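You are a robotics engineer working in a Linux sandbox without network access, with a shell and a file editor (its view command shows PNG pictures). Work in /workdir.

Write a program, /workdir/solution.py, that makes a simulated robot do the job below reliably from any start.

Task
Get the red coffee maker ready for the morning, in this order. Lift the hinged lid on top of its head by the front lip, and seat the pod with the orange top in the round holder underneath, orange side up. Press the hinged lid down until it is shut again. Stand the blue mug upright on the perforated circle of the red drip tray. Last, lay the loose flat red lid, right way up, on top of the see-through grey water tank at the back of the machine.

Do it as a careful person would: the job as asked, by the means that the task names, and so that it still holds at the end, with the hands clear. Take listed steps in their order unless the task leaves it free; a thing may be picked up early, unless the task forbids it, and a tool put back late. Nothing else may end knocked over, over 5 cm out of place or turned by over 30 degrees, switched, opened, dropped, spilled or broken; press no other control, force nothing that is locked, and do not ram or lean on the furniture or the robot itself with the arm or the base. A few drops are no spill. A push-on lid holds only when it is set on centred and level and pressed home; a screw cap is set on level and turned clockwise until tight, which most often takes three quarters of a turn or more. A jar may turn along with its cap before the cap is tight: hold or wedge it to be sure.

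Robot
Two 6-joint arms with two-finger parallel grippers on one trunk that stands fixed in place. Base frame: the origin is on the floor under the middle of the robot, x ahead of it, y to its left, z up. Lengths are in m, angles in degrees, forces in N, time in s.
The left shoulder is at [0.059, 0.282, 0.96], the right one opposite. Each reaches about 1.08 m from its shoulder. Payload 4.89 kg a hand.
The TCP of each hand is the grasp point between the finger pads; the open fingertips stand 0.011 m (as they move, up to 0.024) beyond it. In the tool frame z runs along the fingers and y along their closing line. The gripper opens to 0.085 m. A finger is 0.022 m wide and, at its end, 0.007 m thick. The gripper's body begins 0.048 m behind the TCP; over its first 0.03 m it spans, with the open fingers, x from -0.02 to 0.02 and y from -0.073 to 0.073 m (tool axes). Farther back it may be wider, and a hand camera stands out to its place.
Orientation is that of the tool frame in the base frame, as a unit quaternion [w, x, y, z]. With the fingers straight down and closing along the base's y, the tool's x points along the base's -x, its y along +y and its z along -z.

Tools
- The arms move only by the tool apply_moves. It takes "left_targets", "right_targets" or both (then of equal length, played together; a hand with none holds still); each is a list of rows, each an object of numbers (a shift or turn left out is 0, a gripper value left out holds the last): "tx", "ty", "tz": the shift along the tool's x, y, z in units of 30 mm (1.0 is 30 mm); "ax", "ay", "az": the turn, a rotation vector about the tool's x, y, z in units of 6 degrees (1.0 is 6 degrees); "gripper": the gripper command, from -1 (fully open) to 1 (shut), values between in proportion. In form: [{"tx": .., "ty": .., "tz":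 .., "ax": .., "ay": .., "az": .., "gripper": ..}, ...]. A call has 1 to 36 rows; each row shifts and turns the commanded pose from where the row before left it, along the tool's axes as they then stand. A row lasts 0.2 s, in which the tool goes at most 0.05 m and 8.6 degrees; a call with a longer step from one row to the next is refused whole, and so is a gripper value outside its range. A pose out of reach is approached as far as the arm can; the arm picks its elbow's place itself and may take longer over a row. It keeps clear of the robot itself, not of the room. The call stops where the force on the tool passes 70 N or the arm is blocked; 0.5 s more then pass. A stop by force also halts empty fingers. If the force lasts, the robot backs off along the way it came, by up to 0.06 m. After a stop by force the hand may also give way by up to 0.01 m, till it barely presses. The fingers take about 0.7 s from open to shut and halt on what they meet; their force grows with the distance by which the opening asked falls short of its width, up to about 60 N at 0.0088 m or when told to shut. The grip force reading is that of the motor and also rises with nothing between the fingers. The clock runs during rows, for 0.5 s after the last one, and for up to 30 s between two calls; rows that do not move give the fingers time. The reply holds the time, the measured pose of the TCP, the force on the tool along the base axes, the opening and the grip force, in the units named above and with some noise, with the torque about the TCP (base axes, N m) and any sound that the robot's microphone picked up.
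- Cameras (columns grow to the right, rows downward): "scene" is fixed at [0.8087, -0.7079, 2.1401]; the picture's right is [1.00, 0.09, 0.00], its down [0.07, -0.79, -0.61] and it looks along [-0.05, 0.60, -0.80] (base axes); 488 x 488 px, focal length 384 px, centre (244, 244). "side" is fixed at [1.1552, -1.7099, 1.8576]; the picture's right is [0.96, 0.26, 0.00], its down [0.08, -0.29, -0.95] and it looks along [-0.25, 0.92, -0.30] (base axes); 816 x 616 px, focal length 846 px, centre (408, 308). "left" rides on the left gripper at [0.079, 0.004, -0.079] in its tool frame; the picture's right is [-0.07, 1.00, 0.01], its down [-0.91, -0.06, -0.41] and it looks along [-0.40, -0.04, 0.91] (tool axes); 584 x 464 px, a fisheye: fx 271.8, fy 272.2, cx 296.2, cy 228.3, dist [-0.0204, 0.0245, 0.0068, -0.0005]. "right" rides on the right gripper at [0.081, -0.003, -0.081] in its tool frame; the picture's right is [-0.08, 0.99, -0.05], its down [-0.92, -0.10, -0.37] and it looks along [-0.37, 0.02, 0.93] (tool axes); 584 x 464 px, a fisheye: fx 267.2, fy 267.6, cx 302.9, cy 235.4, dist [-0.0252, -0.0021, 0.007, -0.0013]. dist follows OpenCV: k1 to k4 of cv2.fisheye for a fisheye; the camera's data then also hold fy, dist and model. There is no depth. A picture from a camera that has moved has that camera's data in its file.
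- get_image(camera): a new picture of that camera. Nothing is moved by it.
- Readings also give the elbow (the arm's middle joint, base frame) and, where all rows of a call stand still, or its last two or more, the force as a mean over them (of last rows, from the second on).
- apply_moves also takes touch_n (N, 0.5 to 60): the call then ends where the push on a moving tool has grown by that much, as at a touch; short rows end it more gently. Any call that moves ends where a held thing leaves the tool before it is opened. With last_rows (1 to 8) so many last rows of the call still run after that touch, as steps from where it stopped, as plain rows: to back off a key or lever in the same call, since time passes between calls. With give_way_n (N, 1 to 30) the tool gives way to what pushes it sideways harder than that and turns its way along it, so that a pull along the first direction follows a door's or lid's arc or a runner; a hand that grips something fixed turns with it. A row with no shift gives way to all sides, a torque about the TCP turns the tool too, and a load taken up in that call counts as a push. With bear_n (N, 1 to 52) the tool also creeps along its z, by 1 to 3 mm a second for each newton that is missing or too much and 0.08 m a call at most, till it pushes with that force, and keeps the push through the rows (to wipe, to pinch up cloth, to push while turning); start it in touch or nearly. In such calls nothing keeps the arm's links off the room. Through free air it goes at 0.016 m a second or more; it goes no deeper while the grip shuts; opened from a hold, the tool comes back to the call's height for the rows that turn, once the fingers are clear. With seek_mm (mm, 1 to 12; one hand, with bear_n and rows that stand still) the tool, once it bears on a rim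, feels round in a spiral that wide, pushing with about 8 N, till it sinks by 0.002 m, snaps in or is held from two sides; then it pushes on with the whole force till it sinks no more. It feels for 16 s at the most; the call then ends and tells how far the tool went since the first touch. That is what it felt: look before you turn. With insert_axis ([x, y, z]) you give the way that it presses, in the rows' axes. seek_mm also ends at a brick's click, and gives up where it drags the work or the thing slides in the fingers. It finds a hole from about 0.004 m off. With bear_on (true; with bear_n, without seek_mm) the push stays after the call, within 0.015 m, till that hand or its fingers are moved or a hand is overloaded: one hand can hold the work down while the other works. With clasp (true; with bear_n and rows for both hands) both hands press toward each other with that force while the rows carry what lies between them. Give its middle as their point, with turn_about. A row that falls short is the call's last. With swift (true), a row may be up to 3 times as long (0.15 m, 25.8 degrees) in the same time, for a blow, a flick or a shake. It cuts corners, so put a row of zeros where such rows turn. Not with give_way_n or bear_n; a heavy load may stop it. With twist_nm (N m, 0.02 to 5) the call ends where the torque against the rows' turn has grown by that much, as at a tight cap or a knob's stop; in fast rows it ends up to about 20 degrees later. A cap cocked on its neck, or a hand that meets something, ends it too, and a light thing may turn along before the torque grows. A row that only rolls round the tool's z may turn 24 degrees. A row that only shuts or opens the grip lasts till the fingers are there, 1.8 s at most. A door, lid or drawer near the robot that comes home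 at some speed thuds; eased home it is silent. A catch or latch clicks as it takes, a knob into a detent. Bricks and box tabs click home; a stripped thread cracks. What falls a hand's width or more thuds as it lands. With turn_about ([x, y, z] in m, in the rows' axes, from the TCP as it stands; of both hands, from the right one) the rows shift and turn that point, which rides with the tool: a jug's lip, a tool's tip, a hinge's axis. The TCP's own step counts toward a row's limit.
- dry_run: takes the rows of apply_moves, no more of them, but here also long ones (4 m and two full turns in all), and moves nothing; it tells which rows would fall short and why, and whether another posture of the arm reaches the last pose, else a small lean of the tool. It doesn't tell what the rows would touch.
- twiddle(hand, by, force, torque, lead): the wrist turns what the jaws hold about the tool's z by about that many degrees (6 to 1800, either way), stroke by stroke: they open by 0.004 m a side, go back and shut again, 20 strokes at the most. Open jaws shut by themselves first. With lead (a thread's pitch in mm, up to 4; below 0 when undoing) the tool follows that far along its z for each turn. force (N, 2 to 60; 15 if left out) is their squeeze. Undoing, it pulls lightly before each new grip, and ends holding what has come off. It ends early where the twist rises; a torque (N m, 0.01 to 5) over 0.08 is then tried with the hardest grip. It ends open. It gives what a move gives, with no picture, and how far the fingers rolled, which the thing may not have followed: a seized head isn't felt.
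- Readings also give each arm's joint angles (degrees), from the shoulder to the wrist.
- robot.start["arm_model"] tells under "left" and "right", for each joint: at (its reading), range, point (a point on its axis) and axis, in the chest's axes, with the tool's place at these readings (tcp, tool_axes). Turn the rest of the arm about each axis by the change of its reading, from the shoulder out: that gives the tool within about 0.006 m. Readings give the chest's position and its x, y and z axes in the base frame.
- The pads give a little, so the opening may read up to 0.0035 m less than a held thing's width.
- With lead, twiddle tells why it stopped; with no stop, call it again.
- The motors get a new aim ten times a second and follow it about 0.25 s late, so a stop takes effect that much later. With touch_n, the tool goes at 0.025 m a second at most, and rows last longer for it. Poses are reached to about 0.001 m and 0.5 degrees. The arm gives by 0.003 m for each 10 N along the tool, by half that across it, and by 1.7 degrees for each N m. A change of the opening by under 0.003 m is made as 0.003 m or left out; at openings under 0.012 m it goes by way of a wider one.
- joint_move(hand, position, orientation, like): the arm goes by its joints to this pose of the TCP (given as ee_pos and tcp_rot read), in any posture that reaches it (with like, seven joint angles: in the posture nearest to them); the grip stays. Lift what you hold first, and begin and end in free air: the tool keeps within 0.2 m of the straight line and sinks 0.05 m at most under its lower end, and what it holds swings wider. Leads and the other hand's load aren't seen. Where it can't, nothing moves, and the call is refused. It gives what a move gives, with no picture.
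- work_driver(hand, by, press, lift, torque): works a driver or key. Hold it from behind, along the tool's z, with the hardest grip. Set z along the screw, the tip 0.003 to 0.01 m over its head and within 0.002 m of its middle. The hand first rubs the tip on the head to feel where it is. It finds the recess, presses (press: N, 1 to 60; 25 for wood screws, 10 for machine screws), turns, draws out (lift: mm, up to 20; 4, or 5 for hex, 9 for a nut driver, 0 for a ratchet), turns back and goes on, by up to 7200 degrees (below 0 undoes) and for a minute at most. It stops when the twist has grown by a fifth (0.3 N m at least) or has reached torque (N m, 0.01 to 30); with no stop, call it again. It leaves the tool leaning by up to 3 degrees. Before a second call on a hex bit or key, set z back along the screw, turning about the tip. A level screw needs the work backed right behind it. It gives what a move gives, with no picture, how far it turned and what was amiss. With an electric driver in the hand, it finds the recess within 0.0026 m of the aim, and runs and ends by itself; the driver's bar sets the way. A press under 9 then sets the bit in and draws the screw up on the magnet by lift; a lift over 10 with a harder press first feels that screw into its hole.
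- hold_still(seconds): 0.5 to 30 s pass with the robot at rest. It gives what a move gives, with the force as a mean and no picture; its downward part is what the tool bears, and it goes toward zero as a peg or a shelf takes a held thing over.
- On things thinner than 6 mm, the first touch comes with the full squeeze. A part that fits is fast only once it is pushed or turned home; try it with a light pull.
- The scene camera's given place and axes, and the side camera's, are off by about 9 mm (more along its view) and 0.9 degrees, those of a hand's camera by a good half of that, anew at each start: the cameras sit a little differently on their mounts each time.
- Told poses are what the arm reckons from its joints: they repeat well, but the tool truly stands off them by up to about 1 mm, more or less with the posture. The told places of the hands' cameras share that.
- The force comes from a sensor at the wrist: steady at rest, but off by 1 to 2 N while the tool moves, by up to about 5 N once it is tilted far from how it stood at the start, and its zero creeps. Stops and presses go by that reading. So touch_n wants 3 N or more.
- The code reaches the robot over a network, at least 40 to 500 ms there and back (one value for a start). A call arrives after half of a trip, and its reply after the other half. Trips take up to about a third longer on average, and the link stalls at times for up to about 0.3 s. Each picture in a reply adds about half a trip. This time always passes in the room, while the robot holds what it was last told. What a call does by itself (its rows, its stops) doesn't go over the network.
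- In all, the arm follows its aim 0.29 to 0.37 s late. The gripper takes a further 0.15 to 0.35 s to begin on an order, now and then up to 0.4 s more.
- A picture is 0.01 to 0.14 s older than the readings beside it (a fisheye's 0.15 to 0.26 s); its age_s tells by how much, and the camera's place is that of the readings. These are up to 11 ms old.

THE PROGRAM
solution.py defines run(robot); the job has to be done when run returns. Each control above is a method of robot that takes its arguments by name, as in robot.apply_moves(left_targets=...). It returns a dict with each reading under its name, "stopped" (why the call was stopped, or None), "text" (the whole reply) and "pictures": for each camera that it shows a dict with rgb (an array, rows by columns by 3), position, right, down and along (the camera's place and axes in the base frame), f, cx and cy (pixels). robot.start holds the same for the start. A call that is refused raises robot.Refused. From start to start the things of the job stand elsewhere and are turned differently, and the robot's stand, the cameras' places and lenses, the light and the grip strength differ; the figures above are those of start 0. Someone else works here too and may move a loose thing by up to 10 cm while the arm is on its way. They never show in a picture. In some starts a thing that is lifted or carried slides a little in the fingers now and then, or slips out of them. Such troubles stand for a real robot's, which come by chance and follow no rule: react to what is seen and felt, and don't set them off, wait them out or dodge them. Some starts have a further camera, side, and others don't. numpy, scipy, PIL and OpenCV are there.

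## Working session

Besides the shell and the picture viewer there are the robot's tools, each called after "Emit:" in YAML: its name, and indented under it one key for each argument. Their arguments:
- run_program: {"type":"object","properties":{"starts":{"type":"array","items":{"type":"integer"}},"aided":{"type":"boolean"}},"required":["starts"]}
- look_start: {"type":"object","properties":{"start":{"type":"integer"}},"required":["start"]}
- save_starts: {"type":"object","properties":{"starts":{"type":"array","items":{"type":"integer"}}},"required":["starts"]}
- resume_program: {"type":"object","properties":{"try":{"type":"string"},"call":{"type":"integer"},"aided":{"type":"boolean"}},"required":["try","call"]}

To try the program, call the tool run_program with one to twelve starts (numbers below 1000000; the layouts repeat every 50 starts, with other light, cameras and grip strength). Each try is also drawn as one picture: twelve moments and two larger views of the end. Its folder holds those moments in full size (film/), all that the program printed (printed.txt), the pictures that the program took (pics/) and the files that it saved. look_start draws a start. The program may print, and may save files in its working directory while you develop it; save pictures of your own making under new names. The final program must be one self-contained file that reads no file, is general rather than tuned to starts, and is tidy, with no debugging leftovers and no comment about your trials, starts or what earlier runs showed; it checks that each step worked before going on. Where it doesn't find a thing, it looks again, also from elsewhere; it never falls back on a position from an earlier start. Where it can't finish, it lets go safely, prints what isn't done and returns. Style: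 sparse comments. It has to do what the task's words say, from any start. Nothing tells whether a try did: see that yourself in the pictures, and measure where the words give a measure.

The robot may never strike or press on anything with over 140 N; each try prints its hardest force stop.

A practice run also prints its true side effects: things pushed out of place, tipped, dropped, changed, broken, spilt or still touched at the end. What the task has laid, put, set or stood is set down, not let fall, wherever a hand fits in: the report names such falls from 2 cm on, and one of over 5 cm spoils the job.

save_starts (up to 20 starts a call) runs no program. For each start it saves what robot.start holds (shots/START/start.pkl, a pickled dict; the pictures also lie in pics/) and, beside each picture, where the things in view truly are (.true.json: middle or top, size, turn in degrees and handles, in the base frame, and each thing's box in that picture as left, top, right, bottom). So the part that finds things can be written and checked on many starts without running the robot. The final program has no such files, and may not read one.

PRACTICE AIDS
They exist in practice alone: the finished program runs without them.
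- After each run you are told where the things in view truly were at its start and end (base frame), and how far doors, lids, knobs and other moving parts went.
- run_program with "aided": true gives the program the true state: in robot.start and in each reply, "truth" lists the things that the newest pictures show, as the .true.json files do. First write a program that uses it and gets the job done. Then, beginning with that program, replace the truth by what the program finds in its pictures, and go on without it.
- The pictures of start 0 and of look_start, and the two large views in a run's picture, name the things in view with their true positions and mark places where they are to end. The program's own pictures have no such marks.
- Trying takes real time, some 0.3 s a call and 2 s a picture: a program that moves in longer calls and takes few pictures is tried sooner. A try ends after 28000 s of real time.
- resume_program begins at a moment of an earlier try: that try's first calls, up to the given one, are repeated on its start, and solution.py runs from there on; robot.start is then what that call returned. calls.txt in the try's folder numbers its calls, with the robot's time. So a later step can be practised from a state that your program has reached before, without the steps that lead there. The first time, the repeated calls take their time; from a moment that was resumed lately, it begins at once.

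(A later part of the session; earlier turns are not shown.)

```bash
cd /workdir; cat $(ls -d runs/* | tail -1)/log.txt
```

```text
[15 p6 37s] survey fit 0.63/900 angle 0.7 /-0.0 err [-1.3  0.8  0.1] yaw 0.4 z0 0.0 circle [-1.9  1.4 -1.6]
[16 p6 44s] sweep [ 60. -90. 43.7333 80. 0.0575 0.0664]
[18 p6 53s] in None [-0.9 0.6 2. ]
[19 p6 59s] swept None [-1.3 0. 0. ]
[23 p8 66s] recheck fit 0.55/245 angle 40.5 /40.4 err [-1.4  0.7  0.1] yaw 0.4
[23 p8 66s] sweep [ 60. -90. 10. 10. 0.049 0.0622]
[25 p8 74s] in None [-0.6 0.3 2.7]
[26 p8 79s] swept None [-0.3 -0.1 1.9]
[30 p10 85s] recheck fit 0.54/249 angle 74.7 /75.5 err [-1.7  0.6  0.1] yaw 0.3
[34 p12 96s] located fit 0.95/37 pod err [ 0.4  0.2 -0.4] yaw 0.0 lean 0.0/0
[34 p12 96s] plan pod 1.6154 left False 45.0 True
[37 p13 107s] hover fit 0.67/51 [0.0022 1.7616]
[37 p13 107s] pick pod err [-1.8 -0.2 -0.4] yaw 0.0 lean 0.0/0
[39 p13 112s] down None [-1.5 0.8 1. ] [0.0003 0.0913]
[40 p13 115s] gripped 0.0471 16.8 [-1.9 0.7 0.7]
[42 p14 118s] hold fit 1.00/73 [ 0.0032 -0.0001 -0.003 0.1412 -0.3503 0.4546] 0.0471 16.7 [-1.3 0.8 1. ] pod err [-1.8 -0.4  4.1] yaw 0.0 lean 0.5/0
[43 p14 124s] carried None
[44 p15 124s] hold fit 0.84/62 [ 0.002 -0.0003 -0.0013 0.097 1.1884 -0.6424] 0.0471 16.6 [-1.2 0.8 1.6] pod err [-1.5 -0.2  6.2] yaw 0.0 lean 1.3/1
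[44 p15 124s] recheck fit 0.55/220 angle 76.2 /75.5 err [-1.6  0.3  0.1] yaw 0.2
[46 p15 130s] lowered TOUCH [-0.8 0.4 2.6] [-0.0008 0.0001 0.0153] pod err [-1.8  0.2  6.8] yaw 0.0 lean 0.1/1
[51 p17 138s] recheck fit 0.62/282 angle 75.2 /75.5 err [-1.5  0.5  0.1] yaw 0.3
[51 p17 138s] sweep [50. 0. 97.199 5. 0.0397 0.0569]
[53 p17 150s] in None [-1.6 0.7 0.4]
[55 p17 160s] swept None [-1.6 1.3 2.2]
[56 p17 163s] SOUND heard: click
[56 p17 163s] pressed TOUCH [-1.1 1.2 3.7] -0.0004
[60 p19 168s] recheck fit 0.65/229 angle 0.1 /0.2 err [-1.4  0.6  0.1] yaw 0.1
[67 p23 181s] located fit 0.40/153 mug err [0.5 0.3 0. ] yaw 4.2 lean 0.0/0 size [0.2 2.1]
[67 p23 181s] plan mug 4.151 right False 63.0 False
[69 p24 186s] hover fit 0.35/89 [0.0014 1.7021]
[69 p24 186s] pick mug err [-0.5 -0.5  0. ] yaw 4.2 lean 0.0/0 size [0.2 2.1]
[71 p24 191s] down None [-5.2 -3.8 5.3] [0.0011 0.4239]
[72 p24 193s] gripped 0.0103 28.4 [-5.7 -3.5 5.9]
[74 p25 195s] hold fit 0.54/148 [-0.0028 0.0032 -0.0012 -0.325 4.3173 -2.7534] 0.0103 27.5 [-4.4 -3.6 1.8] mug err [-1.  -1.5  2.2] yaw -3.4 lean 5.0/0 size [0.2 2.1]
[75 p25 202s] carried None
[76 p26 202s] hold fit 0.31/83 [-0.0011 0.0014 0. 2.3781 -1.782 -3.2638] 0.0099 27.7 [-5.3 -4.7 2.3] mug err [-1.  -1.5  1.5] yaw -2.2 lean 4.3/6 size [0.2 2.1]
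[78 p26 206s] lowered TOUCH [-4.2 -4.6 3.1] [0.0001 0. 0.006 ] mug err [-1.2 -0.8  1.4] yaw -2.2 lean 0.2/6 size [0.2 2.1]
[83 p28 214s] located fit 1.00/114 tank lid err [ 0.8  1.  -1.2] yaw 0.9 lean 0.0/0
[83 p28 214s] plan tank lid 0.286 right True 0.0 False
[85 p29 222s] hover fit 0.52/76 [0.0035 1.1857]
[85 p29 222s] CRASH <run_path>.Trouble: the tank lid is no longer where it was
```

```bash
cd /workdir/dev; wc -l parts/*.py x_dbg.py; cat parts/00_head.py parts/10_kin.py parts/20_arm.py
```

```text
   94 parts/00_head.py
  172 parts/10_kin.py
  109 parts/20_arm.py
  257 parts/30_vision.py
  233 parts/40_things.py
  135 parts/50_find.py
  288 parts/60_job.py
  207 parts/70_carry.py
   61 x_dbg.py
 1556 total
"""Readies the pod coffee maker: pod in, lid shut, mug on the tray, lid on the tank."""
import cv2
import numpy as np
from scipy import ndimage
from scipy.optimize import least_squares, minimize
from scipy.spatial.transform import Rotation

UP = np.array([0.0, 0.0, 1.0])
SIDES = ("left", "right")
FULL_GAP = 0.085
REST = np.array([-10.0, -25.0, 75.0, 50.0, 90.0, 0.0])
HOVER, LIFT = 0.06, 0.04


class Trouble(Exception):
    """A step did not work out."""


# ---------------------------------------------------------------- geometry

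def unit(v):
    v = np.asarray(v, float)
    return v / np.maximum(np.linalg.norm(v, axis=-1, keepdims=True), 1e-12)


def wrap(degrees):
    return (degrees + 180.0) % 360.0 - 180.0


def turn(axis, degrees):
    return cv2.Rodrigues(unit(axis) * np.radians(degrees))[0]


def rotvec(R):
    return Rotation.from_matrix(R).as_rotvec()


def heading(v):
    return np.degrees(np.arctan2(v[1], v[0]))


def level(degrees):
    return np.array([np.cos(np.radians(degrees)), np.sin(np.radians(degrees)), 0.0])


def pose(p=(0, 0, 0), R=None):
    T = np.eye(4)
    T[:3, 3] = p
    if R is not None:
        T[:3, :3] = R
    return T


def inverse(T):
    return pose(-T[:3, :3].T @ T[:3, 3], T[:3, :3].T)


def apply(T, points):
    return np.asarray(points, float) @ T[:3, :3].T + T[:3, 3]


def shifted(T, by):
    return pose(T[:3, 3] + by, T[:3, :3])


def apart(A, B):
    """Distance and angle between two poses."""
    return (np.linalg.norm(A[:3, 3] - B[:3, 3]),
            np.degrees(np.linalg.norm(rotvec(A[:3, :3].T @ B[:3, :3]))))


def between(A, B, t):
    R = A[:3, :3] @ cv2.Rodrigues(rotvec(A[:3, :3].T @ B[:3, :3]) * t)[0]
    return pose(A[:3, 3] + t * (B[:3, 3] - A[:3, 3]), R)


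def subdivide(poses, step, degrees):
    out = [poses[0]]
    for A, B in zip(poses, poses[1:]):
        distance, angle = apart(A, B)
        n = max(1, int(np.ceil(max(distance / step, angle / degrees))))
        out += [between(A, B, (i + 1) / n) for i in range(n)]
    return out


def lean_of(T):
    return np.degrees(np.arccos(np.clip(T[2, 2], -1, 1)))


def tool_axes(azimuth, tilt, roll=0.0):
    """Fingers tilted from straight down toward azimuth; roll 0 has the camera below, 180 on top."""
    down = np.diag([-1.0, 1.0, -1.0])
    return turn(UP, azimuth) @ turn((0, 1, 0), -tilt) @ down @ turn(UP, roll)


# ---------------------------------------------------------------- arm model and free space

class Kinematics:
    """One arm; the left is worked out as the mirror image of the right."""

    def __init__(self, side, start):
        model = start["arm_model"][side]
        point = np.array(model["point"])
        across = np.array(model["axis"][1])
        flat = point - np.outer(point @ across, across)
        self.base = np.array(start["chest position"]) + point[0]
        self.mirror = np.array([1.0, -1.0 if side == "left" else 1.0, 1.0])
        self.upper = np.linalg.norm(flat[3] - flat[1])
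        self.fore = np.linalg.norm(flat[4] - flat[3])
        self.wrist = abs((point[6] - point[5]) @ model["axis"][5])
        self.offset = abs((point[5] - point[0]) @ across)
        self.tool = abs((model["tcp"] - point[5]) @ model["axis"][6])
        self.low, self.high = np.delete(np.array(model["range"]), 2, 0).T + [[4.0], [-4.0]]
        self.low[2] = self.low[4] = 14.0  # away from the stretched elbow and the wrist's singularity

    def chain(self, q):
        q = np.radians(np.atleast_2d(q))[:, :, None]
        out = np.hstack([np.cos(q[:, 0]), np.sin(q[:, 0]), 0 * q[:, 0]])
        across = np.cross(UP, out)

        def pointing(angle):
            return out * np.sin(angle) + UP * np.cos(angle)

        elbow = self.upper * pointing(q[:, 1])
        wrist = elbow + self.fore * pointing(q[:, 1] + q[:, 2])
        link = pointing(q[:, 1] + q[:, 2] - q[:, 3] + np.pi / 2)
        hub = wrist + self.offset * across + self.wrist * link
        z = np.cross(across, link) * np.sin(q[:, 4]) + across * np.cos(q[:, 4])
        x = -link * np.cos(q[:, 5]) - np.cross(z, link) * np.sin(q[:, 5])
        m = self.mirror
        T = np.tile(np.eye(4), (len(q), 1, 1))
        T[:, :3] = np.stack([x * m, np.cross(z * m, x * m), z * m, (hub + self.tool * z) * m + self.base], -1)
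        return T, across * m, link * m, elbow * m + self.base, wrist * m + self.base, hub * m + self.base

    def forward(self, q):
        return self.chain(q)[0]

    def solve(self, poses):
        """Joint angles in the start's posture, NaN where a pose is out of reach."""
        T = np.asarray(poses).reshape(-1, 4, 4)
        x, z = T[:, :3, 0] * self.mirror, T[:, :3, 2] * self.mirror
        hub = (T[:, :3, 3] - self.base) * self.mirror - self.tool * z
        with np.errstate(invalid="ignore", divide="ignore"):
            q0 = np.arctan2(hub[:, 1], hub[:, 0]) - np.arcsin(self.offset / np.hypot(hub[:, 0], hub[:, 1]))
            out = np.stack([np.cos(q0), np.sin(q0), 0 * q0], 1)
            across = np.cross(UP, out)
            q4 = np.arccos((z * across).sum(1))
            link = unit(np.cross(z, across))
            wrist = hub - self.wrist * link
            r, h = (wrist * out).sum(1), wrist[:, 2]
            q2 = np.arccos((r * r + h * h - self.upper ** 2 - self.fore ** 2) / (2 * self.upper * self.fore))
            q1 = np.arctan2(r, h) - np.arctan2(self.fore * np.sin(q2), self.upper + self.fore * np.cos(q2))
            q3 = q1 + q2 + np.pi / 2 - np.arctan2((link * out).sum(1), link[:, 2])
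            q5 = np.arctan2(-(x * np.cross(z, link)).sum(1), -(x * link).sum(1))
            q = np.degrees(np.stack([q0, q1, q2, q3, q4, q5], 1))
            q[:, 3] = (q[:, 3] - self.low[3]) % 360.0 + self.low[3]
            q[~((q >= self.low) & (q <= self.high)).all(1)] = np.nan
        return q

    def slack(self, q):
        """Degrees to the nearest joint limit."""
        return np.minimum(q - self.low, self.high - q).min(-1)

    def balls(self, q, extra):
        """Balls that cover the arm (upper arm and forearm first) and those given in the tool frame."""
        T, across, link, elbow, wrist, hub = self.chain(q)
        z = T[:, :3, 2]
        parts = [(self.base + (elbow - self.base) * t + 0.138 * across, 0.066) for t in (0.3, 0.55, 0.8, 1.0)]
        parts += [(elbow + 0.03 * across, 0.068)]
        parts += [(elbow + (wrist - elbow) * t, 0.048) for t in (0.2, 0.36, 0.52, 0.68, 0.84)]
        parts += [(wrist + t * across, 0.052) for t in (-0.015, 0.06, self.offset)]
        parts += [(hub - t * link, 0.052) for t in (0.125, 0.05)]
        parts += [(hub + t * z, r) for t, r in ((-0.025, 0.052), (0.02, 0.048), (0.06, 0.046), (0.1, 0.044))]
        centres = np.concatenate([np.stack([c for c, _ in parts], 1),
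                                  extra[:, :3] @ T[:, :3, :3].transpose(0, 2, 1) + T[:, None, :3, 3]], 1)
        return centres, np.concatenate([[r for _, r in parts], extra[:, 3]])


ARM_BALLS, WRIST_BALLS = 10, 19


def hand_balls(gap, tips=True):
    """Gripper and camera as balls (x, y, z, radius) in the tool frame."""
    half = gap / 2
    balls = [(0, 0, -0.11, 0.041), (0, 0.018, -0.072, 0.026), (0, -0.018, -0.072, 0.026),
             (0.086, 0, -0.094, 0.029), (0.055, 0, -0.11, 0.018)]
    for s in (-1, 1):
        balls += [(0, s * (0.036 + 0.45 * half), -0.062, 0.02), (0, s * (half + 0.016), -0.034, 0.015)]
        if tips:
            balls += [(0, s * (half + 0.005), -0.012, 0.012), (0, s * (half + 0.004), 0.008, 0.012)]
    return np.array(balls)


class Space:
    """Boxes, with rounded upright edges, to keep clear of."""

    def __init__(self):
        self.boxes = []

    def add(self, T, low, high, radius=0.0, scale=1.0):
        low, high, radius = np.array(low) * scale, np.array(high) * scale, radius * scale
        self.boxes.append((inverse(T @ pose((low + high) / 2)), (high - low) / 2 - (radius, radius, 0), radius))

    def distance(self, points):
        def outside(a, b):
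            return np.hypot(np.maximum(a, 0), np.maximum(b, 0)) + np.minimum(np.maximum(a, b), 0)

        flat = points.reshape(-1, 3)
        best = np.full(len(flat), 9.0)
        for into, half, radius in self.boxes:
            x, y, z = (np.abs(apply(into, flat)) - half).T
            best = np.minimum(best, outside(outside(x, y) - radius, z))
        return best.reshape(points.shape[:-1])


def line_between(a, b, step=2.0):
    n = max(1, int(np.ceil(np.abs((b - a) * (1, 1, 0.8, 0.45, 0.4, 0.25)).max() / step)))
    return a + np.linspace(0, 1, n + 1)[:, None] * (b - a)


def find_path(clearance, start, goal, low, high, margin=0.03):
    """Corners of a path in six coordinates: straight if that is free, else by two random trees."""
    ends = np.minimum(clearance(np.array([start, goal])) - 0.003, margin)

    def free_part(a, b):
        line = line_between(a, b, 1.2)
        need = np.minimum(ends[0] + 0.001 * np.abs(line - start).max(1), ends[1] + 0.001 * np.abs(line - goal).max(1))
        blocked = np.flatnonzero(clearance(line) < np.minimum(need, margin))
        return (line[max(blocked[0] - 2, 0)], False) if len(blocked) else (b, True)

    def grow(tree, target):
        near = int(np.argmin([np.abs(q - target).sum() for q, _ in tree]))
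        reached, whole = free_part(tree[near][0], target)
        tree.append((reached, near))
        return reached, whole

    def branch(tree):
        nodes, i = [], len(tree) - 1
        while i is not None:
            nodes.append(tree[i][0])
            i = tree[i][1]
        return nodes

    if free_part(start, goal)[1]:
        return [start, goal]
    rng = np.random.default_rng(1)
    trees = [(start, None)], [(goal, None)]
    for i in range(500):
        sample = start + rng.random() * (goal - start) + rng.normal(size=6) * (high - low) * min(0.06 + 0.002 * i, 0.25)
        reached, _ = grow(trees[i % 2], np.clip(sample, low, high))
        if grow(trees[1 - i % 2], reached)[1]:
            break
    else:
        return None
    path = branch(trees[0])[::-1] + branch(trees[1])[1:]
    for _ in range(50):
        if len(path) < 3:
            break
        i, j = np.sort(rng.choice(len(path) - 1, 2, replace=False))
        a, b = (path[n] + rng.random() * (path[n + 1] - path[n]) for n in (i, j))
        if free_part(path[i], path[j + 1])[1]:
            path = path[:i + 1] + path[j + 1:]
        elif free_part(a, b)[1]:
            path = path[:i + 1] + [a, b] + path[j + 1:]
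    return path


# ---------------------------------------------------------------- moving an arm

class Arm:
    def __init__(self, side, job):
        self.side, self.job = side, job
        self.kin = Kinematics(side, job.robot.start)
        self.load = np.zeros((0, 4))
        self.eye = inverse(self.tcp) @ told_pose(job.robot.start["pictures"][side])

    def read(self, name):
        return np.array(self.job.reply[f"{self.side}_{name}"], float)

    @property
    def tcp(self):
        return pose(self.read("ee_pos"), Rotation.from_quat(np.roll(self.read("tcp_rot"), -1)).as_matrix())

    @property
    def joints(self):
        return np.delete(self.read("joint angles"), 2)

    @property
    def gap(self):
        return float(self.read("finger_gap"))

    @property
    def force(self):
        return self.read("ft_force")

    @property
    def other(self):
        return self.job.arms[SIDES[self.side == "left"]]

    def clearance(self, q, space, hand=None, alone=False):
        """Least distance to the room, to the arm's own links and to the other arm."""
        if hand is None:
            hand = np.vstack([hand_balls(self.gap), self.load])
        centres, radii = self.kin.balls(q, hand)

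        def gaps(a, ra, b, rb):
            return (np.linalg.norm(a[:, :, None] - b[:, None], axis=-1) - ra[:, None] - rb).min((1, 2))

        best = (space.distance(centres) - radii).min(1)
        own = gaps(centres[:, WRIST_BALLS:], radii[WRIST_BALLS:], centres[:, :ARM_BALLS], radii[:ARM_BALLS])
        folded = gaps(centres[:, ARM_BALLS:], radii[ARM_BALLS:], centres[:, :4], radii[:4])
        best = np.minimum(best, np.minimum(own, folded) - 0.005)
        if not alone:
            theirs = self.other.kin.balls(self.other.joints, hand_balls(FULL_GAP))
            best = np.minimum(best, gaps(centres, radii, *theirs) - 0.03)
        return best

    def rate(self, poses, space, hand=None):
        """Clearance and joint angles at each pose, the other arm left aside; -1 where out of reach."""
        q = self.kin.solve(poses)
        clear = np.full(len(q), -1.0)
        good = np.flatnonzero(~np.isnan(q[:, 0]))
        for part in np.array_split(good, len(good) // 500 + 1):
            if len(part):
                clear[part] = self.clearance(q[part], space, hand, alone=True)
        return clear, q

    def send(self, rows, **options):
        for i in range(0, len(rows), 36):
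            reply = self.job.call("apply_moves", **{f"{self.side}_targets": rows[i:i + 36]}, **options)
            if reply["stopped"]:
                return reply["stopped"]
        return None

    def follow(self, poses, speed=0.2, spin=38.0, gap=None, **options):
        """Goes along the poses with a soft start and end; gives the reason if it was stopped."""
        poses = [self.tcp] + list(poses)
        costs = [max(d / speed, a / spin, 1e-6) / 0.2 for d, a in map(apart, poses, poses[1:])]
        marks = np.concatenate([[0], np.cumsum(costs)])
        if marks[-1] < 0.5:
            steps = np.ones(1)
        else:
            steps = np.concatenate([[0.5], np.ones(int(np.ceil(marks[-1])) - 1), [0.5]])
        rows, last = [], poses[0]
        for mark in np.cumsum(steps) / steps.sum() * marks[-1]:
            i = int(np.clip(np.searchsorted(marks, mark) - 1, 0, len(costs) - 1))
            now = between(poses[i], poses[i + 1], (mark - marks[i]) / costs[i])
            change = inverse(last) @ now
            values = np.concatenate([change[:3, 3] / 0.03, np.degrees(rotvec(change[:3, :3])) / 6])
            rows.append(dict(zip(("tx", "ty", "tz", "ax", "ay", "az"), map(float, values))))
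            last = now
        if gap is not None:
            rows[0]["gripper"] = self.grip_value(gap)
        return self.send(rows + [{}, {}], **options)

    @staticmethod
    def grip_value(gap):
        return float(np.clip(1 - 2 * gap / FULL_GAP, -1, 1))

    def grip(self, gap):
        self.send([{"gripper": self.grip_value(gap)}, {}, {}])

    def travel(self, goal, space, speed=0.22, gap=None):
        """Goes through free space to a pose or to joint angles."""
        q = goal if np.ndim(goal) == 1 else self.kin.solve(goal)[0]
        if np.isnan(q[0]):
            raise Trouble(f"a pose is out of the {self.side} arm's reach")
        path = find_path(lambda line: self.clearance(line, space), self.joints, q, self.kin.low, self.kin.high)
        if path is None:
            raise Trouble(f"the {self.side} arm has no free way")
        poses = list(self.kin.forward(np.vstack([line_between(a, b)[1:] for a, b in zip(path, path[1:])])))
        stopped = self.follow(poses, speed, gap=gap)
        if stopped:
            raise Trouble(f"the {self.side} arm was stopped on its way: {stopped}")
```

```bash
cd /workdir/dev; cat parts/30_vision.py parts/40_things.py
```

```text
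# ---------------------------------------------------------------- pictures and outlines

def told_pose(picture):
    axes = np.array([picture["right"], picture["down"], picture["along"]]).T
    return pose(picture["position"], Rotation.from_matrix(axes).as_matrix())


class View:
    """A picture with its camera's model; mount is the shared correction of that camera's told pose."""

    def __init__(self, name, picture, mount, tcp=None, gap=None, arms=()):
        self.name, self.mount, self.tcp, self.gap, self.arms = name, mount, tcp, gap, arms
        self.rgb = np.asarray(picture["rgb"], np.float32)
        self.told = told_pose(picture)
        self.focal = np.array([picture["f"], picture.get("fy", picture["f"])])
        self.centre = np.array([picture["cx"], picture["cy"]]) - 0.5
        self.dist = np.array(picture["dist"]) if picture.get("model") == "fisheye" else None
        self.size = np.array(self.rgb.shape[1::-1])
        self.rgb = self.rgb * self.white_balance()
        self.masks = {}

    def white_balance(self):
        pixels = self.rgb[::3, ::3].reshape(-1, 3)
        pale = pixels[(pixels.min(1) > 0.62 * pixels.max(1)) & (pixels.max(1) > 40) & (pixels.max(1) < 250)]
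        if len(pale) < 200:
            return np.ones(3, np.float32)
        white = np.median(pale[pale.sum(1) >= np.percentile(pale.sum(1), 60)], 0)
        return (white.mean() / white * np.clip(190 / white.mean(), 0.7, 2.0)).astype(np.float32)

    def camera(self, mount=None):
        mount = self.mount if mount is None else mount
        return self.told @ pose(mount[:3], cv2.Rodrigues(np.radians(mount[3:]))[0])

    def bend(self, angle):
        return angle * np.polyval([*self.dist[::-1], 1.0], angle * angle)

    def project(self, points, mount=None):
        c = apply(inverse(self.camera(mount)), points)
        if self.dist is None:
            scale = 1 / np.maximum(c[..., 2], 1e-3)
        else:
            r = np.hypot(c[..., 0], c[..., 1]) + 1e-12
            scale = self.bend(np.minimum(np.arctan2(r, c[..., 2]), 1.5)) / r
        return c[..., :2] * scale[..., None] * self.focal + self.centre

    def rays(self, pixels):
        xy = (np.asarray(pixels, float) - self.centre) / self.focal
        if self.dist is not None:
            r = np.linalg.norm(xy, axis=-1, keepdims=True) + 1e-12
            angles = np.linspace(0, 1.45, 300)
            xy = xy / r * np.tan(np.interp(r, self.bend(angles), angles))
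        return unit(np.concatenate([xy, np.ones_like(xy[..., :1])], -1)) @ self.camera()[:3, :3].T

    def on_plane(self, pixels, height):
        eye, rays = self.camera()[:3, 3], self.rays(pixels)
        return eye + rays * ((height - eye[2]) / np.minimum(rays[..., 2:], -1e-3))

    def inside(self, pixels, border=4):
        ok = ((pixels >= border) & (pixels < self.size - 1 - border)).all(-1)
        if self.dist is not None:
            ok &= np.linalg.norm(pixels - self.centre, axis=-1) < self.size[0] / 2 - 12 - border
        return ok

    def sample(self, image, pixels):
        flat = np.asarray(pixels, np.float32).reshape(-1, pixels.shape[-2], 2)
        values = cv2.remap(image, flat[..., 0], flat[..., 1], cv2.INTER_LINEAR, borderMode=cv2.BORDER_REPLICATE)
        return values.reshape(pixels.shape[:-1] + image.shape[2:])

    def mask(self, colour):
        if colour not in self.masks:
            channels = np.moveaxis(cv2.GaussianBlur(self.rgb, (0, 0), 0.7), 2, 0)
            self.masks[colour] = COLOURS[colour](*channels).astype(np.float32)
        return self.masks[colour]

    def hidden(self, parts=()):
        """Where these parts, the arms or the camera's own fingers are in the way."""
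        if "arms" not in self.masks:
            self.masks["arms"] = self.paint([ball[:3] + ball[3] * BALL for ball in self.arms
                                             if unit(apply(inverse(self.told), ball[:3]))[2] > 0.35])
        if self.tcp is not None:
            parts = list(parts) + placed(self.tcp, finger_cover(self.gap))
        return cv2.dilate(self.paint(parts) | self.masks["arms"], np.ones((5, 5), np.uint8)).astype(np.float32)

    def hulls(self, parts):
        """For each convex part, the indices of the corners that make its outline."""
        eye = self.camera()[:3, 3]
        out = []
        for part in parts:
            rays = unit(part - eye)
            z = unit(rays.min(0) + rays.max(0))
            x = unit(np.cross(z, (0.3, 0.5, 0.1)))
            flat = rays @ np.array([x, np.cross(z, x)]).T / np.maximum(rays @ z, 0.02)[:, None]
            out.append(cv2.convexHull((flat * 1000).astype(np.float32), returnPoints=False)[:, 0])
        return out

    def paint(self, parts):
        image = np.zeros(self.size[::-1], np.uint8)
        for part, hull in zip(parts, self.hulls(parts)):
            t = np.linspace(0, 1, 1 if self.dist is None else 5, endpoint=False)[:, None]
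            ring = part[hull][:, None] * (1 - t) + part[np.roll(hull, -1)][:, None] * t
            if apply(inverse(self.told), part)[:, 2].mean() > 0:
                pixels = np.clip(self.project(ring.reshape(-1, 3)), -3000, 3000)
                cv2.fillPoly(image, [np.round(pixels * 8).astype(np.int32)], 1, shift=3)
        return image

    def outline(self, parts, spacing=3.0):
        """Points on the parts' joint outline, as (corner, next corner, share), with pixels and outward normals."""
        eye, corners = self.camera()[:3, 3], np.vstack(parts)
        firsts = np.cumsum([0] + [len(part) for part in parts])
        rings = [hull + first for hull, first in zip(self.hulls(parts), firsts)]
        a, b = np.concatenate(rings), np.concatenate([np.roll(ring, -1) for ring in rings])
        owner = np.repeat(np.arange(len(rings)), [len(ring) for ring in rings])
        inward = unit(np.cross(corners[a] - eye, corners[b] - eye))
        lengths = np.linalg.norm(unit(corners[a] - eye) - unit(corners[b] - eye), axis=1) * self.focal[0] + 1e-9
        marks = np.concatenate([[0], np.cumsum(lengths)])
        at = np.arange(spacing / 2, marks[-1], spacing)
        edge = np.searchsorted(marks, at) - 1
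        share = ((at - marks[edge]) / lengths[edge])[:, None]
        points = corners[a[edge]] * (1 - share) + corners[b[edge]] * share
        beyond = unit(points - eye) - inward[edge] * 0.7 / self.focal[0]
        depth = np.minimum.reduceat(beyond @ inward.T, np.searchsorted(owner, np.arange(len(rings))), axis=1)
        pixels = self.project(points)
        along = unit(self.project(points + 1e-4 * unit(corners[b[edge]] - corners[a[edge]])) - pixels)
        normals = np.stack([along[:, 1], -along[:, 0]], 1)
        keep = (depth.max(1) < 0) & self.inside(pixels)
        return a[edge][keep], b[edge][keep], share[keep], pixels[keep], normals[keep]

    def match(self, parts, colour, reach, hidden):
        """Pairs outline points with the nearest place where the colour ends."""
        a, b, share, pixels, normals = self.outline(parts, 3.0 if self.tcp is not None else 2.0)
        if len(a):
            free = self.sample(hidden, pixels) < 0.5
            a, b, share, pixels, normals = (v[free] for v in (a, b, share, pixels, normals))
        if not len(a):
            return a, b, share, pixels, normals, 0
        steps = np.arange(-reach - 1, reach + 1.1, 0.5)
        on = self.sample(self.mask(colour), pixels[:, None] + steps[:, None] * normals[:, None]) > 0.5
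        ends = on[:, :-5] & on[:, 2:-3] & ~on[:, 3:-2] & ~on[:, 5:]
        offsets = np.where(ends, steps[2:-3] + 0.25, 1e3)
        offset = offsets[np.arange(len(a)), np.abs(offsets).argmin(1)]
        good = offset < 1e2
        rough = pixels + np.where(good, offset, 0)[:, None] * normals
        # The edge lies where the pixel is half the inner colour, half the outer.
        steps = np.arange(-3.5, 3.1, 0.5)
        profile = self.sample(self.rgb, rough[:, None] + steps[:, None] * normals[:, None])
        inner, outer = profile[:, :2].mean(1), profile[:, -2:].mean(1)
        contrast = ((inner - outer) ** 2).sum(1)
        mix = ((profile - outer[:, None]) * (inner - outer)[:, None]).sum(2) / (contrast[:, None] + 1)
        fine = steps[0] - 0.25 + 0.5 * np.clip(2 * mix - 0.5, 0, 1).sum(1)
        good &= (contrast > 25 ** 2) & (np.abs(fine + 0.25) < 2) & self.inside(rough)
        good &= self.sample(hidden, rough) < 0.5
        found = rough + fine[:, None] * normals
        return a[good], b[good], share[good], found[good], normals[good], len(a)


COLOURS = {
    "red": lambda r, g, b: (r > 1.36 * g + 6) & (r > 1.12 * b) & (g - b < 0.27 * (r - b)),
    "orange": lambda r, g, b: ndimage.binary_closing(
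        (r > 1.3 * b + 14) & (g - b > 0.24 * (r - b)) & (g - b < 0.78 * (r - b)), np.ones((7, 7))),
    "blue": lambda r, g, b: (b > 1.18 * r + 7) & (b > 1.08 * g + 2),
    "not blue": lambda r, g, b: ~COLOURS["blue"](r, g, b),
    "not red": lambda r, g, b: ~COLOURS["red"](r, g, b),
}
MOUNT_SPREAD = {True: np.array([0.004] * 3 + [0.4] * 3), False: np.array([0.007, 0.007, 0.012] + [0.7] * 3)}


class Fit:
    """Fits a shape's numbers to its outline in some views, and on request those cameras' mounts too.

    Each term is (view, colour, shape, hidden), where shape maps the numbers to convex parts in the base frame.
    """

    def __init__(self, terms, guess, spread, reaches=(12, 8, 5, 3, 3), cameras=()):
        guess, n = np.array(guess, float), len(guess)
        views = {view.name: view for view, *_ in terms if view.name in cameras}
        slots = {name: slice(n + 6 * i, n + 6 * i + 6) for i, name in enumerate(views)}
        prior = np.concatenate([guess, np.zeros(6 * len(views))])
        spread = np.concatenate([spread] + [MOUNT_SPREAD[name in SIDES] for name in views])
        x = (np.concatenate([guess] + [view.mount for view in views.values()]) - prior) / spread

        def mount_of(view, values):
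            return values[slots[view.name]] if view.name in slots else view.mount

        def errors(x):
            values, corners, out = prior + x * spread, {}, []
            for (view, _, shape, _), (a, b, share, found, normals, _) in zip(terms, matches):
                if shape not in corners:
                    corners[shape] = np.vstack(shape(values[:n]))
                points = corners[shape][a] * (1 - share) + corners[shape][b] * share
                out.append(((view.project(points, mount_of(view, values)) - found) * normals).sum(1))
            return np.concatenate(out)

        for reach in reaches:
            values = (prior + x * spread)[:n]
            matches = [view.match(shape(values), colour, reach, hidden) for view, colour, shape, hidden in terms]
            error = errors(x)
            slope = np.stack([(errors(x + 1e-3 * e) - error) / 1e-3 for e in np.eye(len(x))], 1)
            step = np.zeros(len(x))
            for scale in np.array([1.0, 0.6, 0.4, 0.25, 0.25]) * reach:
                weight = 1 / (1 + ((error + slope @ step) / scale) ** 2) ** 2 / max(reach / 2, 1.5) ** 2
                normal = slope.T @ (slope * weight[:, None]) + np.eye(len(x))
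                step = -np.linalg.solve(normal, slope.T @ (weight * error) + x)
            x = x + step
            for name, view in views.items():
                view.mount[:] = (prior + x * spread)[slots[name]]
        self.error = errors(x)
        self.values = (prior + x * spread)[:n]
        self.doubt = (np.sqrt(np.diag(np.linalg.inv(normal))) * spread)[:n]
        self.count = int((np.abs(self.error) < 1.5).sum())
        self.share = self.count / max(sum(m[-1] for m in matches), 1)


def placed(T, parts, scale=1.0):
    return [apply(T, part * scale) for part in parts]


def slab(x0, x1, y0, y1, levels, front, back):
    """A rounded rectangle (corner radii at low and high y) at each (height, inset)."""
    points = []
    for z, inset in levels:
        for quarter, (x, y, r) in enumerate(((x1, y1, back), (x0, y1, back), (x0, y0, front), (x1, y0, front))):
            angles = np.radians(90 * quarter + np.linspace(0, 90, 7 if r else 1))
            sx, sy = (1, -1, -1, 1)[quarter], (1, 1, -1, -1)[quarter]
            r = max(r, inset)
            points.append(np.stack([x - sx * r + (r - inset) * np.cos(angles),
                                    y - sy * r + (r - inset) * np.sin(angles), z + 0 * angles], 1))
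    return np.vstack(points)


CIRCLE = np.array([level(a) for a in range(0, 360, 10)])
BALL = np.array([level(a) * np.cos(e) + UP * np.sin(e) for e in np.radians(np.arange(-80, 81, 20))
                 for a in range(0, 360, 24)])


def lathe(*levels):
    return np.vstack([CIRCLE * radius + UP * z for z, radius in levels])


def block(low, high):
    return np.array([(x, y, z) for x in (low[0], high[0]) for y in (low[1], high[1]) for z in (low[2], high[2])])


def finger_cover(gap):
    """What the gripper hides in its own camera, in the tool frame."""
    half, tip = gap / 2, tip_reach(gap)
    finger = [block((-0.011, half, tip - 0.038), (0.011, half + 0.007, tip)),
              block((-0.008, half + 0.007, tip - 0.04), (0.008, half + 0.014, tip - 0.005)),
              np.vstack([block((-0.02, half + 0.003, tip - 0.05), (0.02, half + 0.033, tip - 0.039)),
                         block((-0.02, 0.005, -0.076), (0.02, 0.058 + 0.4 * half, -0.07))])]
    return finger + [part * (1, -1, 1) for part in finger]


def tip_reach(gap):
    """How far the fingertips stand beyond the TCP."""
    return np.sqrt(0.0572 ** 2 - (gap / 2 - 0.0052) ** 2) - 0.0327


# ---------------------------------------------------------------- the machine and the loose things

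class Machine:
    """Its frame: origin on the counter under the hinge, x along the hinge, y to the back.

    Lengths here are proportions, to be multiplied by the scale that the pictures give.
    """

    HINGE = np.array([0.0, 0.0, 0.298])
    BAR = np.array([0.0, -0.124, 0.3503])
    BAR_RADIUS = 0.0061
    OVERHANG = np.array([0.0, -0.124, 0.313])
    HOLDER = np.array([0.0, -0.076, 0.2572])
    HOLDER_RIM = 0.2966
    TANK_TOP = np.array([0.0215, 0.1024, 0.2713])
    FIXED = [slab(-0.0643, 0.108, -0.0303, 0.063, ((0, 0.012), (0.004, 0.004), (0.012, 0), (0.263, 0),
                                                   (0.2715, 0.004), (0.2753, 0.012)), 0.021, 0.021),
             slab(-0.0513, 0.0513, -0.1266, -0.02, ((0.1854, 0), (0.2728, 0)), 0.031, 0),
             slab(-0.049, 0.049, -0.124, 0.0, ((0.27, 0), (0.2966, 0)), 0.03, 0)]
    BOW = np.array([(0.0476, -0.0202, 0.3218), (0.0436, -0.0942, 0.3432), (0.0271, -0.1238, 0.35),
                    (-0.0271, -0.1238, 0.35), (-0.0436, -0.0942, 0.3432), (-0.0476, -0.0202, 0.3218)])
    LID = [block((-0.049, -0.1, 0.2966), (0.049, 0.0, 0.313)),
           slab(-0.049, 0.049, -0.124, 0.0, ((0.313, 0), (0.3264, 0)), 0.03, 0),
           *(np.vstack([a + 0.0061 * BALL, b + 0.0061 * BALL]) for a, b in zip(BOW, BOW[1:]))]
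    TANK = slab(-0.081, 0.081, -0.0355, 0.0355, ((-0.2713, 0), (0, 0)), 0.017, 0.017)

    def __init__(self, values):
        self.values = np.array(values, float)
        self.counter, self.yaw, self.scale, self.angle = self.values[2:]
        self.T = pose(self.values[:3], turn(UP, self.yaw))
        self.along_counter = self.T @ pose(R=turn(UP, 25.0))

    def at(self, point):
        return apply(self.T, np.array(point) * self.scale)

    def lid_frame(self, angle):
        hinge = self.HINGE * self.scale
        return self.T @ pose(hinge, turn((-1, 0, 0), angle)) @ pose(-hinge)

    def parts(self):
        return placed(self.T, self.FIXED, self.scale) + placed(self.lid_frame(self.angle), self.LID, self.scale)

    def tank(self):
        return [self.at(self.TANK + self.TANK_TOP)]

    def on_counter(self, point):
        u, v, _ = apply(inverse(self.along_counter), point) / self.scale
        return -0.34 < u < 0.4 and -1.35 < v < 0.5

    def add_to(self, space, lid=True):
        k = self.scale
        space.add(self.T, (-0.065, -0.034, 0), (0.108, 0.141, 0.276), 0.016, k)
        space.add(self.T, (-0.052, -0.127, 0.185), (0.052, 0.02, 0.297), 0.03, k)
        if lid:
            space.add(self.lid_frame(self.angle), (-0.051, -0.129, 0.297), (0.051, 0.0, 0.355), 0.015, k)
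        # Its surroundings, with room to spare: paper roll, counter, wall, wall cupboard, tap.
        space.add(self.T, (-0.08, 0.21, 0), (0.15, 0.44, 0.36), 0.1, k)
        for low, high in (((-0.33, -2, -1.2), (1, 2, 0)), ((-2, 0.62, -1), (2, 2, 2)),
                          ((0.12, 0.25, 0.45), (2, 2, 2)), ((0.12, -0.3, 0), (0.5, -0.17, 0.52))):
            space.add(self.along_counter, low, high, 0.0, k)


class Tray:
    """Its numbers: x, y, yaw, half length, half width, height."""

    SHAPE = slab(-0.082, 0.082, -0.055, 0.055, ((0, 0.0012), (1, 0)), 0.034, 0.006) / (0.082, 0.055, 1)

    def __init__(self, machine, values=None):
        if values is None:
            values = [*machine.at((0.019, -0.113, 0))[:2], machine.yaw, *np.array([0.082, 0.055, 0.035]) * machine.scale]
        self.values = np.array(values, float)
        self.size = self.values[3:]
        self.T = pose((*self.values[:2], machine.counter), turn(UP, self.values[2]))

    def parts(self):
        return [apply(self.T, self.SHAPE * self.size)]

    def circle(self):
        return apply(self.T, self.size * (-0.254, 0.045, 1.03))

    def add_to(self, space):
        space.add(self.T, self.size * (-1, -1, 0), self.size, 0.006)


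class Thing:
    """A loose thing. Its frame has the origin in the middle of its foot and z up when it stands."""

    size = size_spread = np.zeros(0)
    least_share = 0.55
    drop = 0.0

    def __init__(self, scale):
        self.k = scale
        self.T = None
        self.views = []

    def outlines(self):
        """(colour, function from the size to convex parts)."""
        return [(self.colour, self.parts)]

    def terms(self, views, state, cover=()):
        """Terms for a Fit whose numbers give the pose and size through state."""
        def shape_for(parts):
            def shape(values):
                T, size = state(values)
                return placed(T, parts(size))
            return shape

        shapes = [(colour, shape_for(parts)) for colour, parts in self.outlines()]
        return [(view, colour, shape, hidden) for view in views for hidden in [view.hidden(cover)]
                for colour, shape in shapes]

    def grasp(self, R, contact, behind_tip):
        """The tool's pose with the contact point that far behind the fingertips."""
        return pose(contact + R[:, 2] * (behind_tip - tip_reach(self.width)), R)


class Pod(Thing):
    name, colour = "pod", "orange"
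    yaws = symmetry = range(0, 360, 15)
    stopover_yaws = (0,)
    drop = 0.01
    play = (0.004, 0.0008, 0.004, 5.0, 8.0, 5.0)

    def __init__(self, scale):
        super().__init__(scale)
        self.width, self.height = 0.049 * scale, 0.046 * scale
        self.seen_at, self.extent = self.height, (self.width, self.width)
        self.open_gap, self.hold_gap, self.free_gap = self.width + 0.022, self.width - 0.004, self.width + 0.01

    def parts(self, size):
        return [lathe((self.height, self.width / 2))]

    def balls(self):
        return np.array([(0, 0, 0.018, 0.022), (0, 0, 0.033, 0.026)]) * self.k

    def add_to(self, space):
        space.add(self.T, (-0.025, -0.025, 0), (0.025, 0.025, 0.046), 0.025, self.k)

    def grasps(self):
        return [(self.grasp(tool_axes(azimuth, tilt, roll), UP * self.height, 0.012), 0.03 * tilt + (roll == 0))
                for azimuth in range(0, 360, 15) for tilt in (15, 25, 35, 45, 55) for roll in (0, 180)]


class Mug(Thing):
    """Its handle points along x; its size is radius and height."""

    name, colour = "mug", "blue"
    least_share = 0.25
    yaws, symmetry, stopover_yaws = range(-195, 16, 10), (0,), range(0, 360, 60)
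    play = (0.004, 0.003, 0.004, 5.0, 6.0, 5.0)
    width, open_gap, hold_gap, free_gap = 0.011, 0.032, 0.0, 0.028

    def __init__(self, scale):
        super().__init__(scale)
        self.size, self.size_spread = np.array([0.0407, 0.0995]) * scale, np.array([0.002, 0.005])
        self.seen_at, self.extent = 0.055 * scale, (0.12 * scale, 0.09 * scale)

    @property
    def height(self):
        return self.size[1]

    def parts(self, size):
        r, h = size
        return [lathe((0, r - 0.006), (0.003, r - 0.004), (0.009, r - 0.002), (h, r))]

    def outlines(self):
        return [("blue", self.parts), ("not blue", lambda size: [lathe((size[1], size[0] - 0.001))])]

    def handle(self):
        r, h = self.size
        angles = np.radians(np.linspace(-100, 100, 7))
        return np.stack([r + self.k * (0.006 + 0.029 * np.cos(angles)), 0 * angles, h * (0.56 + 0.3 * np.sin(angles))], 1)

    def balls(self):
        r, h = self.size
        wall = [(*(level(a) * (r - 0.017) + UP * z), 0.02) for a in range(0, 360, 60) for z in (0.017, h - 0.017)]
        return np.array(wall + [(*point, 0.009) for point in self.handle()[1:-1]])

    def add_to(self, space):
        r, h = self.size
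        space.add(self.T, (-r, -r, 0), (r, r, h), r)
        space.add(self.T, (0, -0.01, 0), (r + 0.04, 0.01, h))

    def grasps(self):
        """On the rim, one finger inside, the tool leaning along the wall."""
        r, h = self.size
        out = []
        for place in range(45, 316, 15):
            for way in (-90, 90):
                for tilt in (25, 35, 42, 49, 56, 63):
                    slope = np.tan(np.radians(tilt))
                    depth = min(0.012, 0.0105 / slope)
                    contact = level(place) * (r - self.width / 2) + level(place + way) * 0.004 * slope + UP * (h - depth)
                    out.append((self.grasp(tool_axes(place + way, tilt), contact, 0.01), 0.05 * tilt))
        return out


class TankLid(Thing):
    name, colour = "tank lid", "red"
    play = (0.004, 0.0008, 0.004, 2.0, 8.0, 2.0)
    yaws = symmetry = (0, 180)
    stopover_yaws = range(0, 180, 15)
    SKIRT, PLATE = 0.0065, 0.0105
    open_gap, hold_gap, free_gap = 0.03, 0.0, 0.022

    def __init__(self, scale):
        super().__init__(scale)
        self.width, self.height = 0.007 * scale, 0.022 * scale
        self.seen_at, self.extent = 0.009 * scale, (0.166 * scale, 0.073 * scale)
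        self.plate = slab(-0.0828, 0.0828, -0.0363, 0.0363, ((self.SKIRT, 0), (self.PLATE, 0.0005)), 0.019, 0.019) * scale

    def parts(self, size):
        return [self.plate]

    def balls(self):
        return np.array([(x, y, 0.008, 0.012) for x in np.linspace(-0.072, 0.072, 6) for y in (-0.026, 0.026)]) * self.k

    def add_to(self, space):
        space.add(self.T, (-0.083, -0.037, 0), (0.083, 0.037, 0.02), 0.019, self.k)

    def grasps(self):
        """On the tab, the fingers' lowest corner just over the middle of the plate."""
        out = []
        for azimuth in (0, 180):
            for tilt in (0, 12, 24, 34, 42, 50, 57, 64):
                s, c = np.sin(np.radians(tilt)), np.cos(np.radians(tilt))
                tip = UP * (self.PLATE * self.k + 0.0015 + 0.011 * s) + level(azimuth) * 0.011 * c * min(1.0, tilt / 40)
                out += [(self.grasp(tool_axes(azimuth, tilt, roll), tip, 0.0), 0.03 * tilt + (roll == 0) * tilt / 15)
                        for roll in (0, 180) if roll or tilt < 30]
        return out
```

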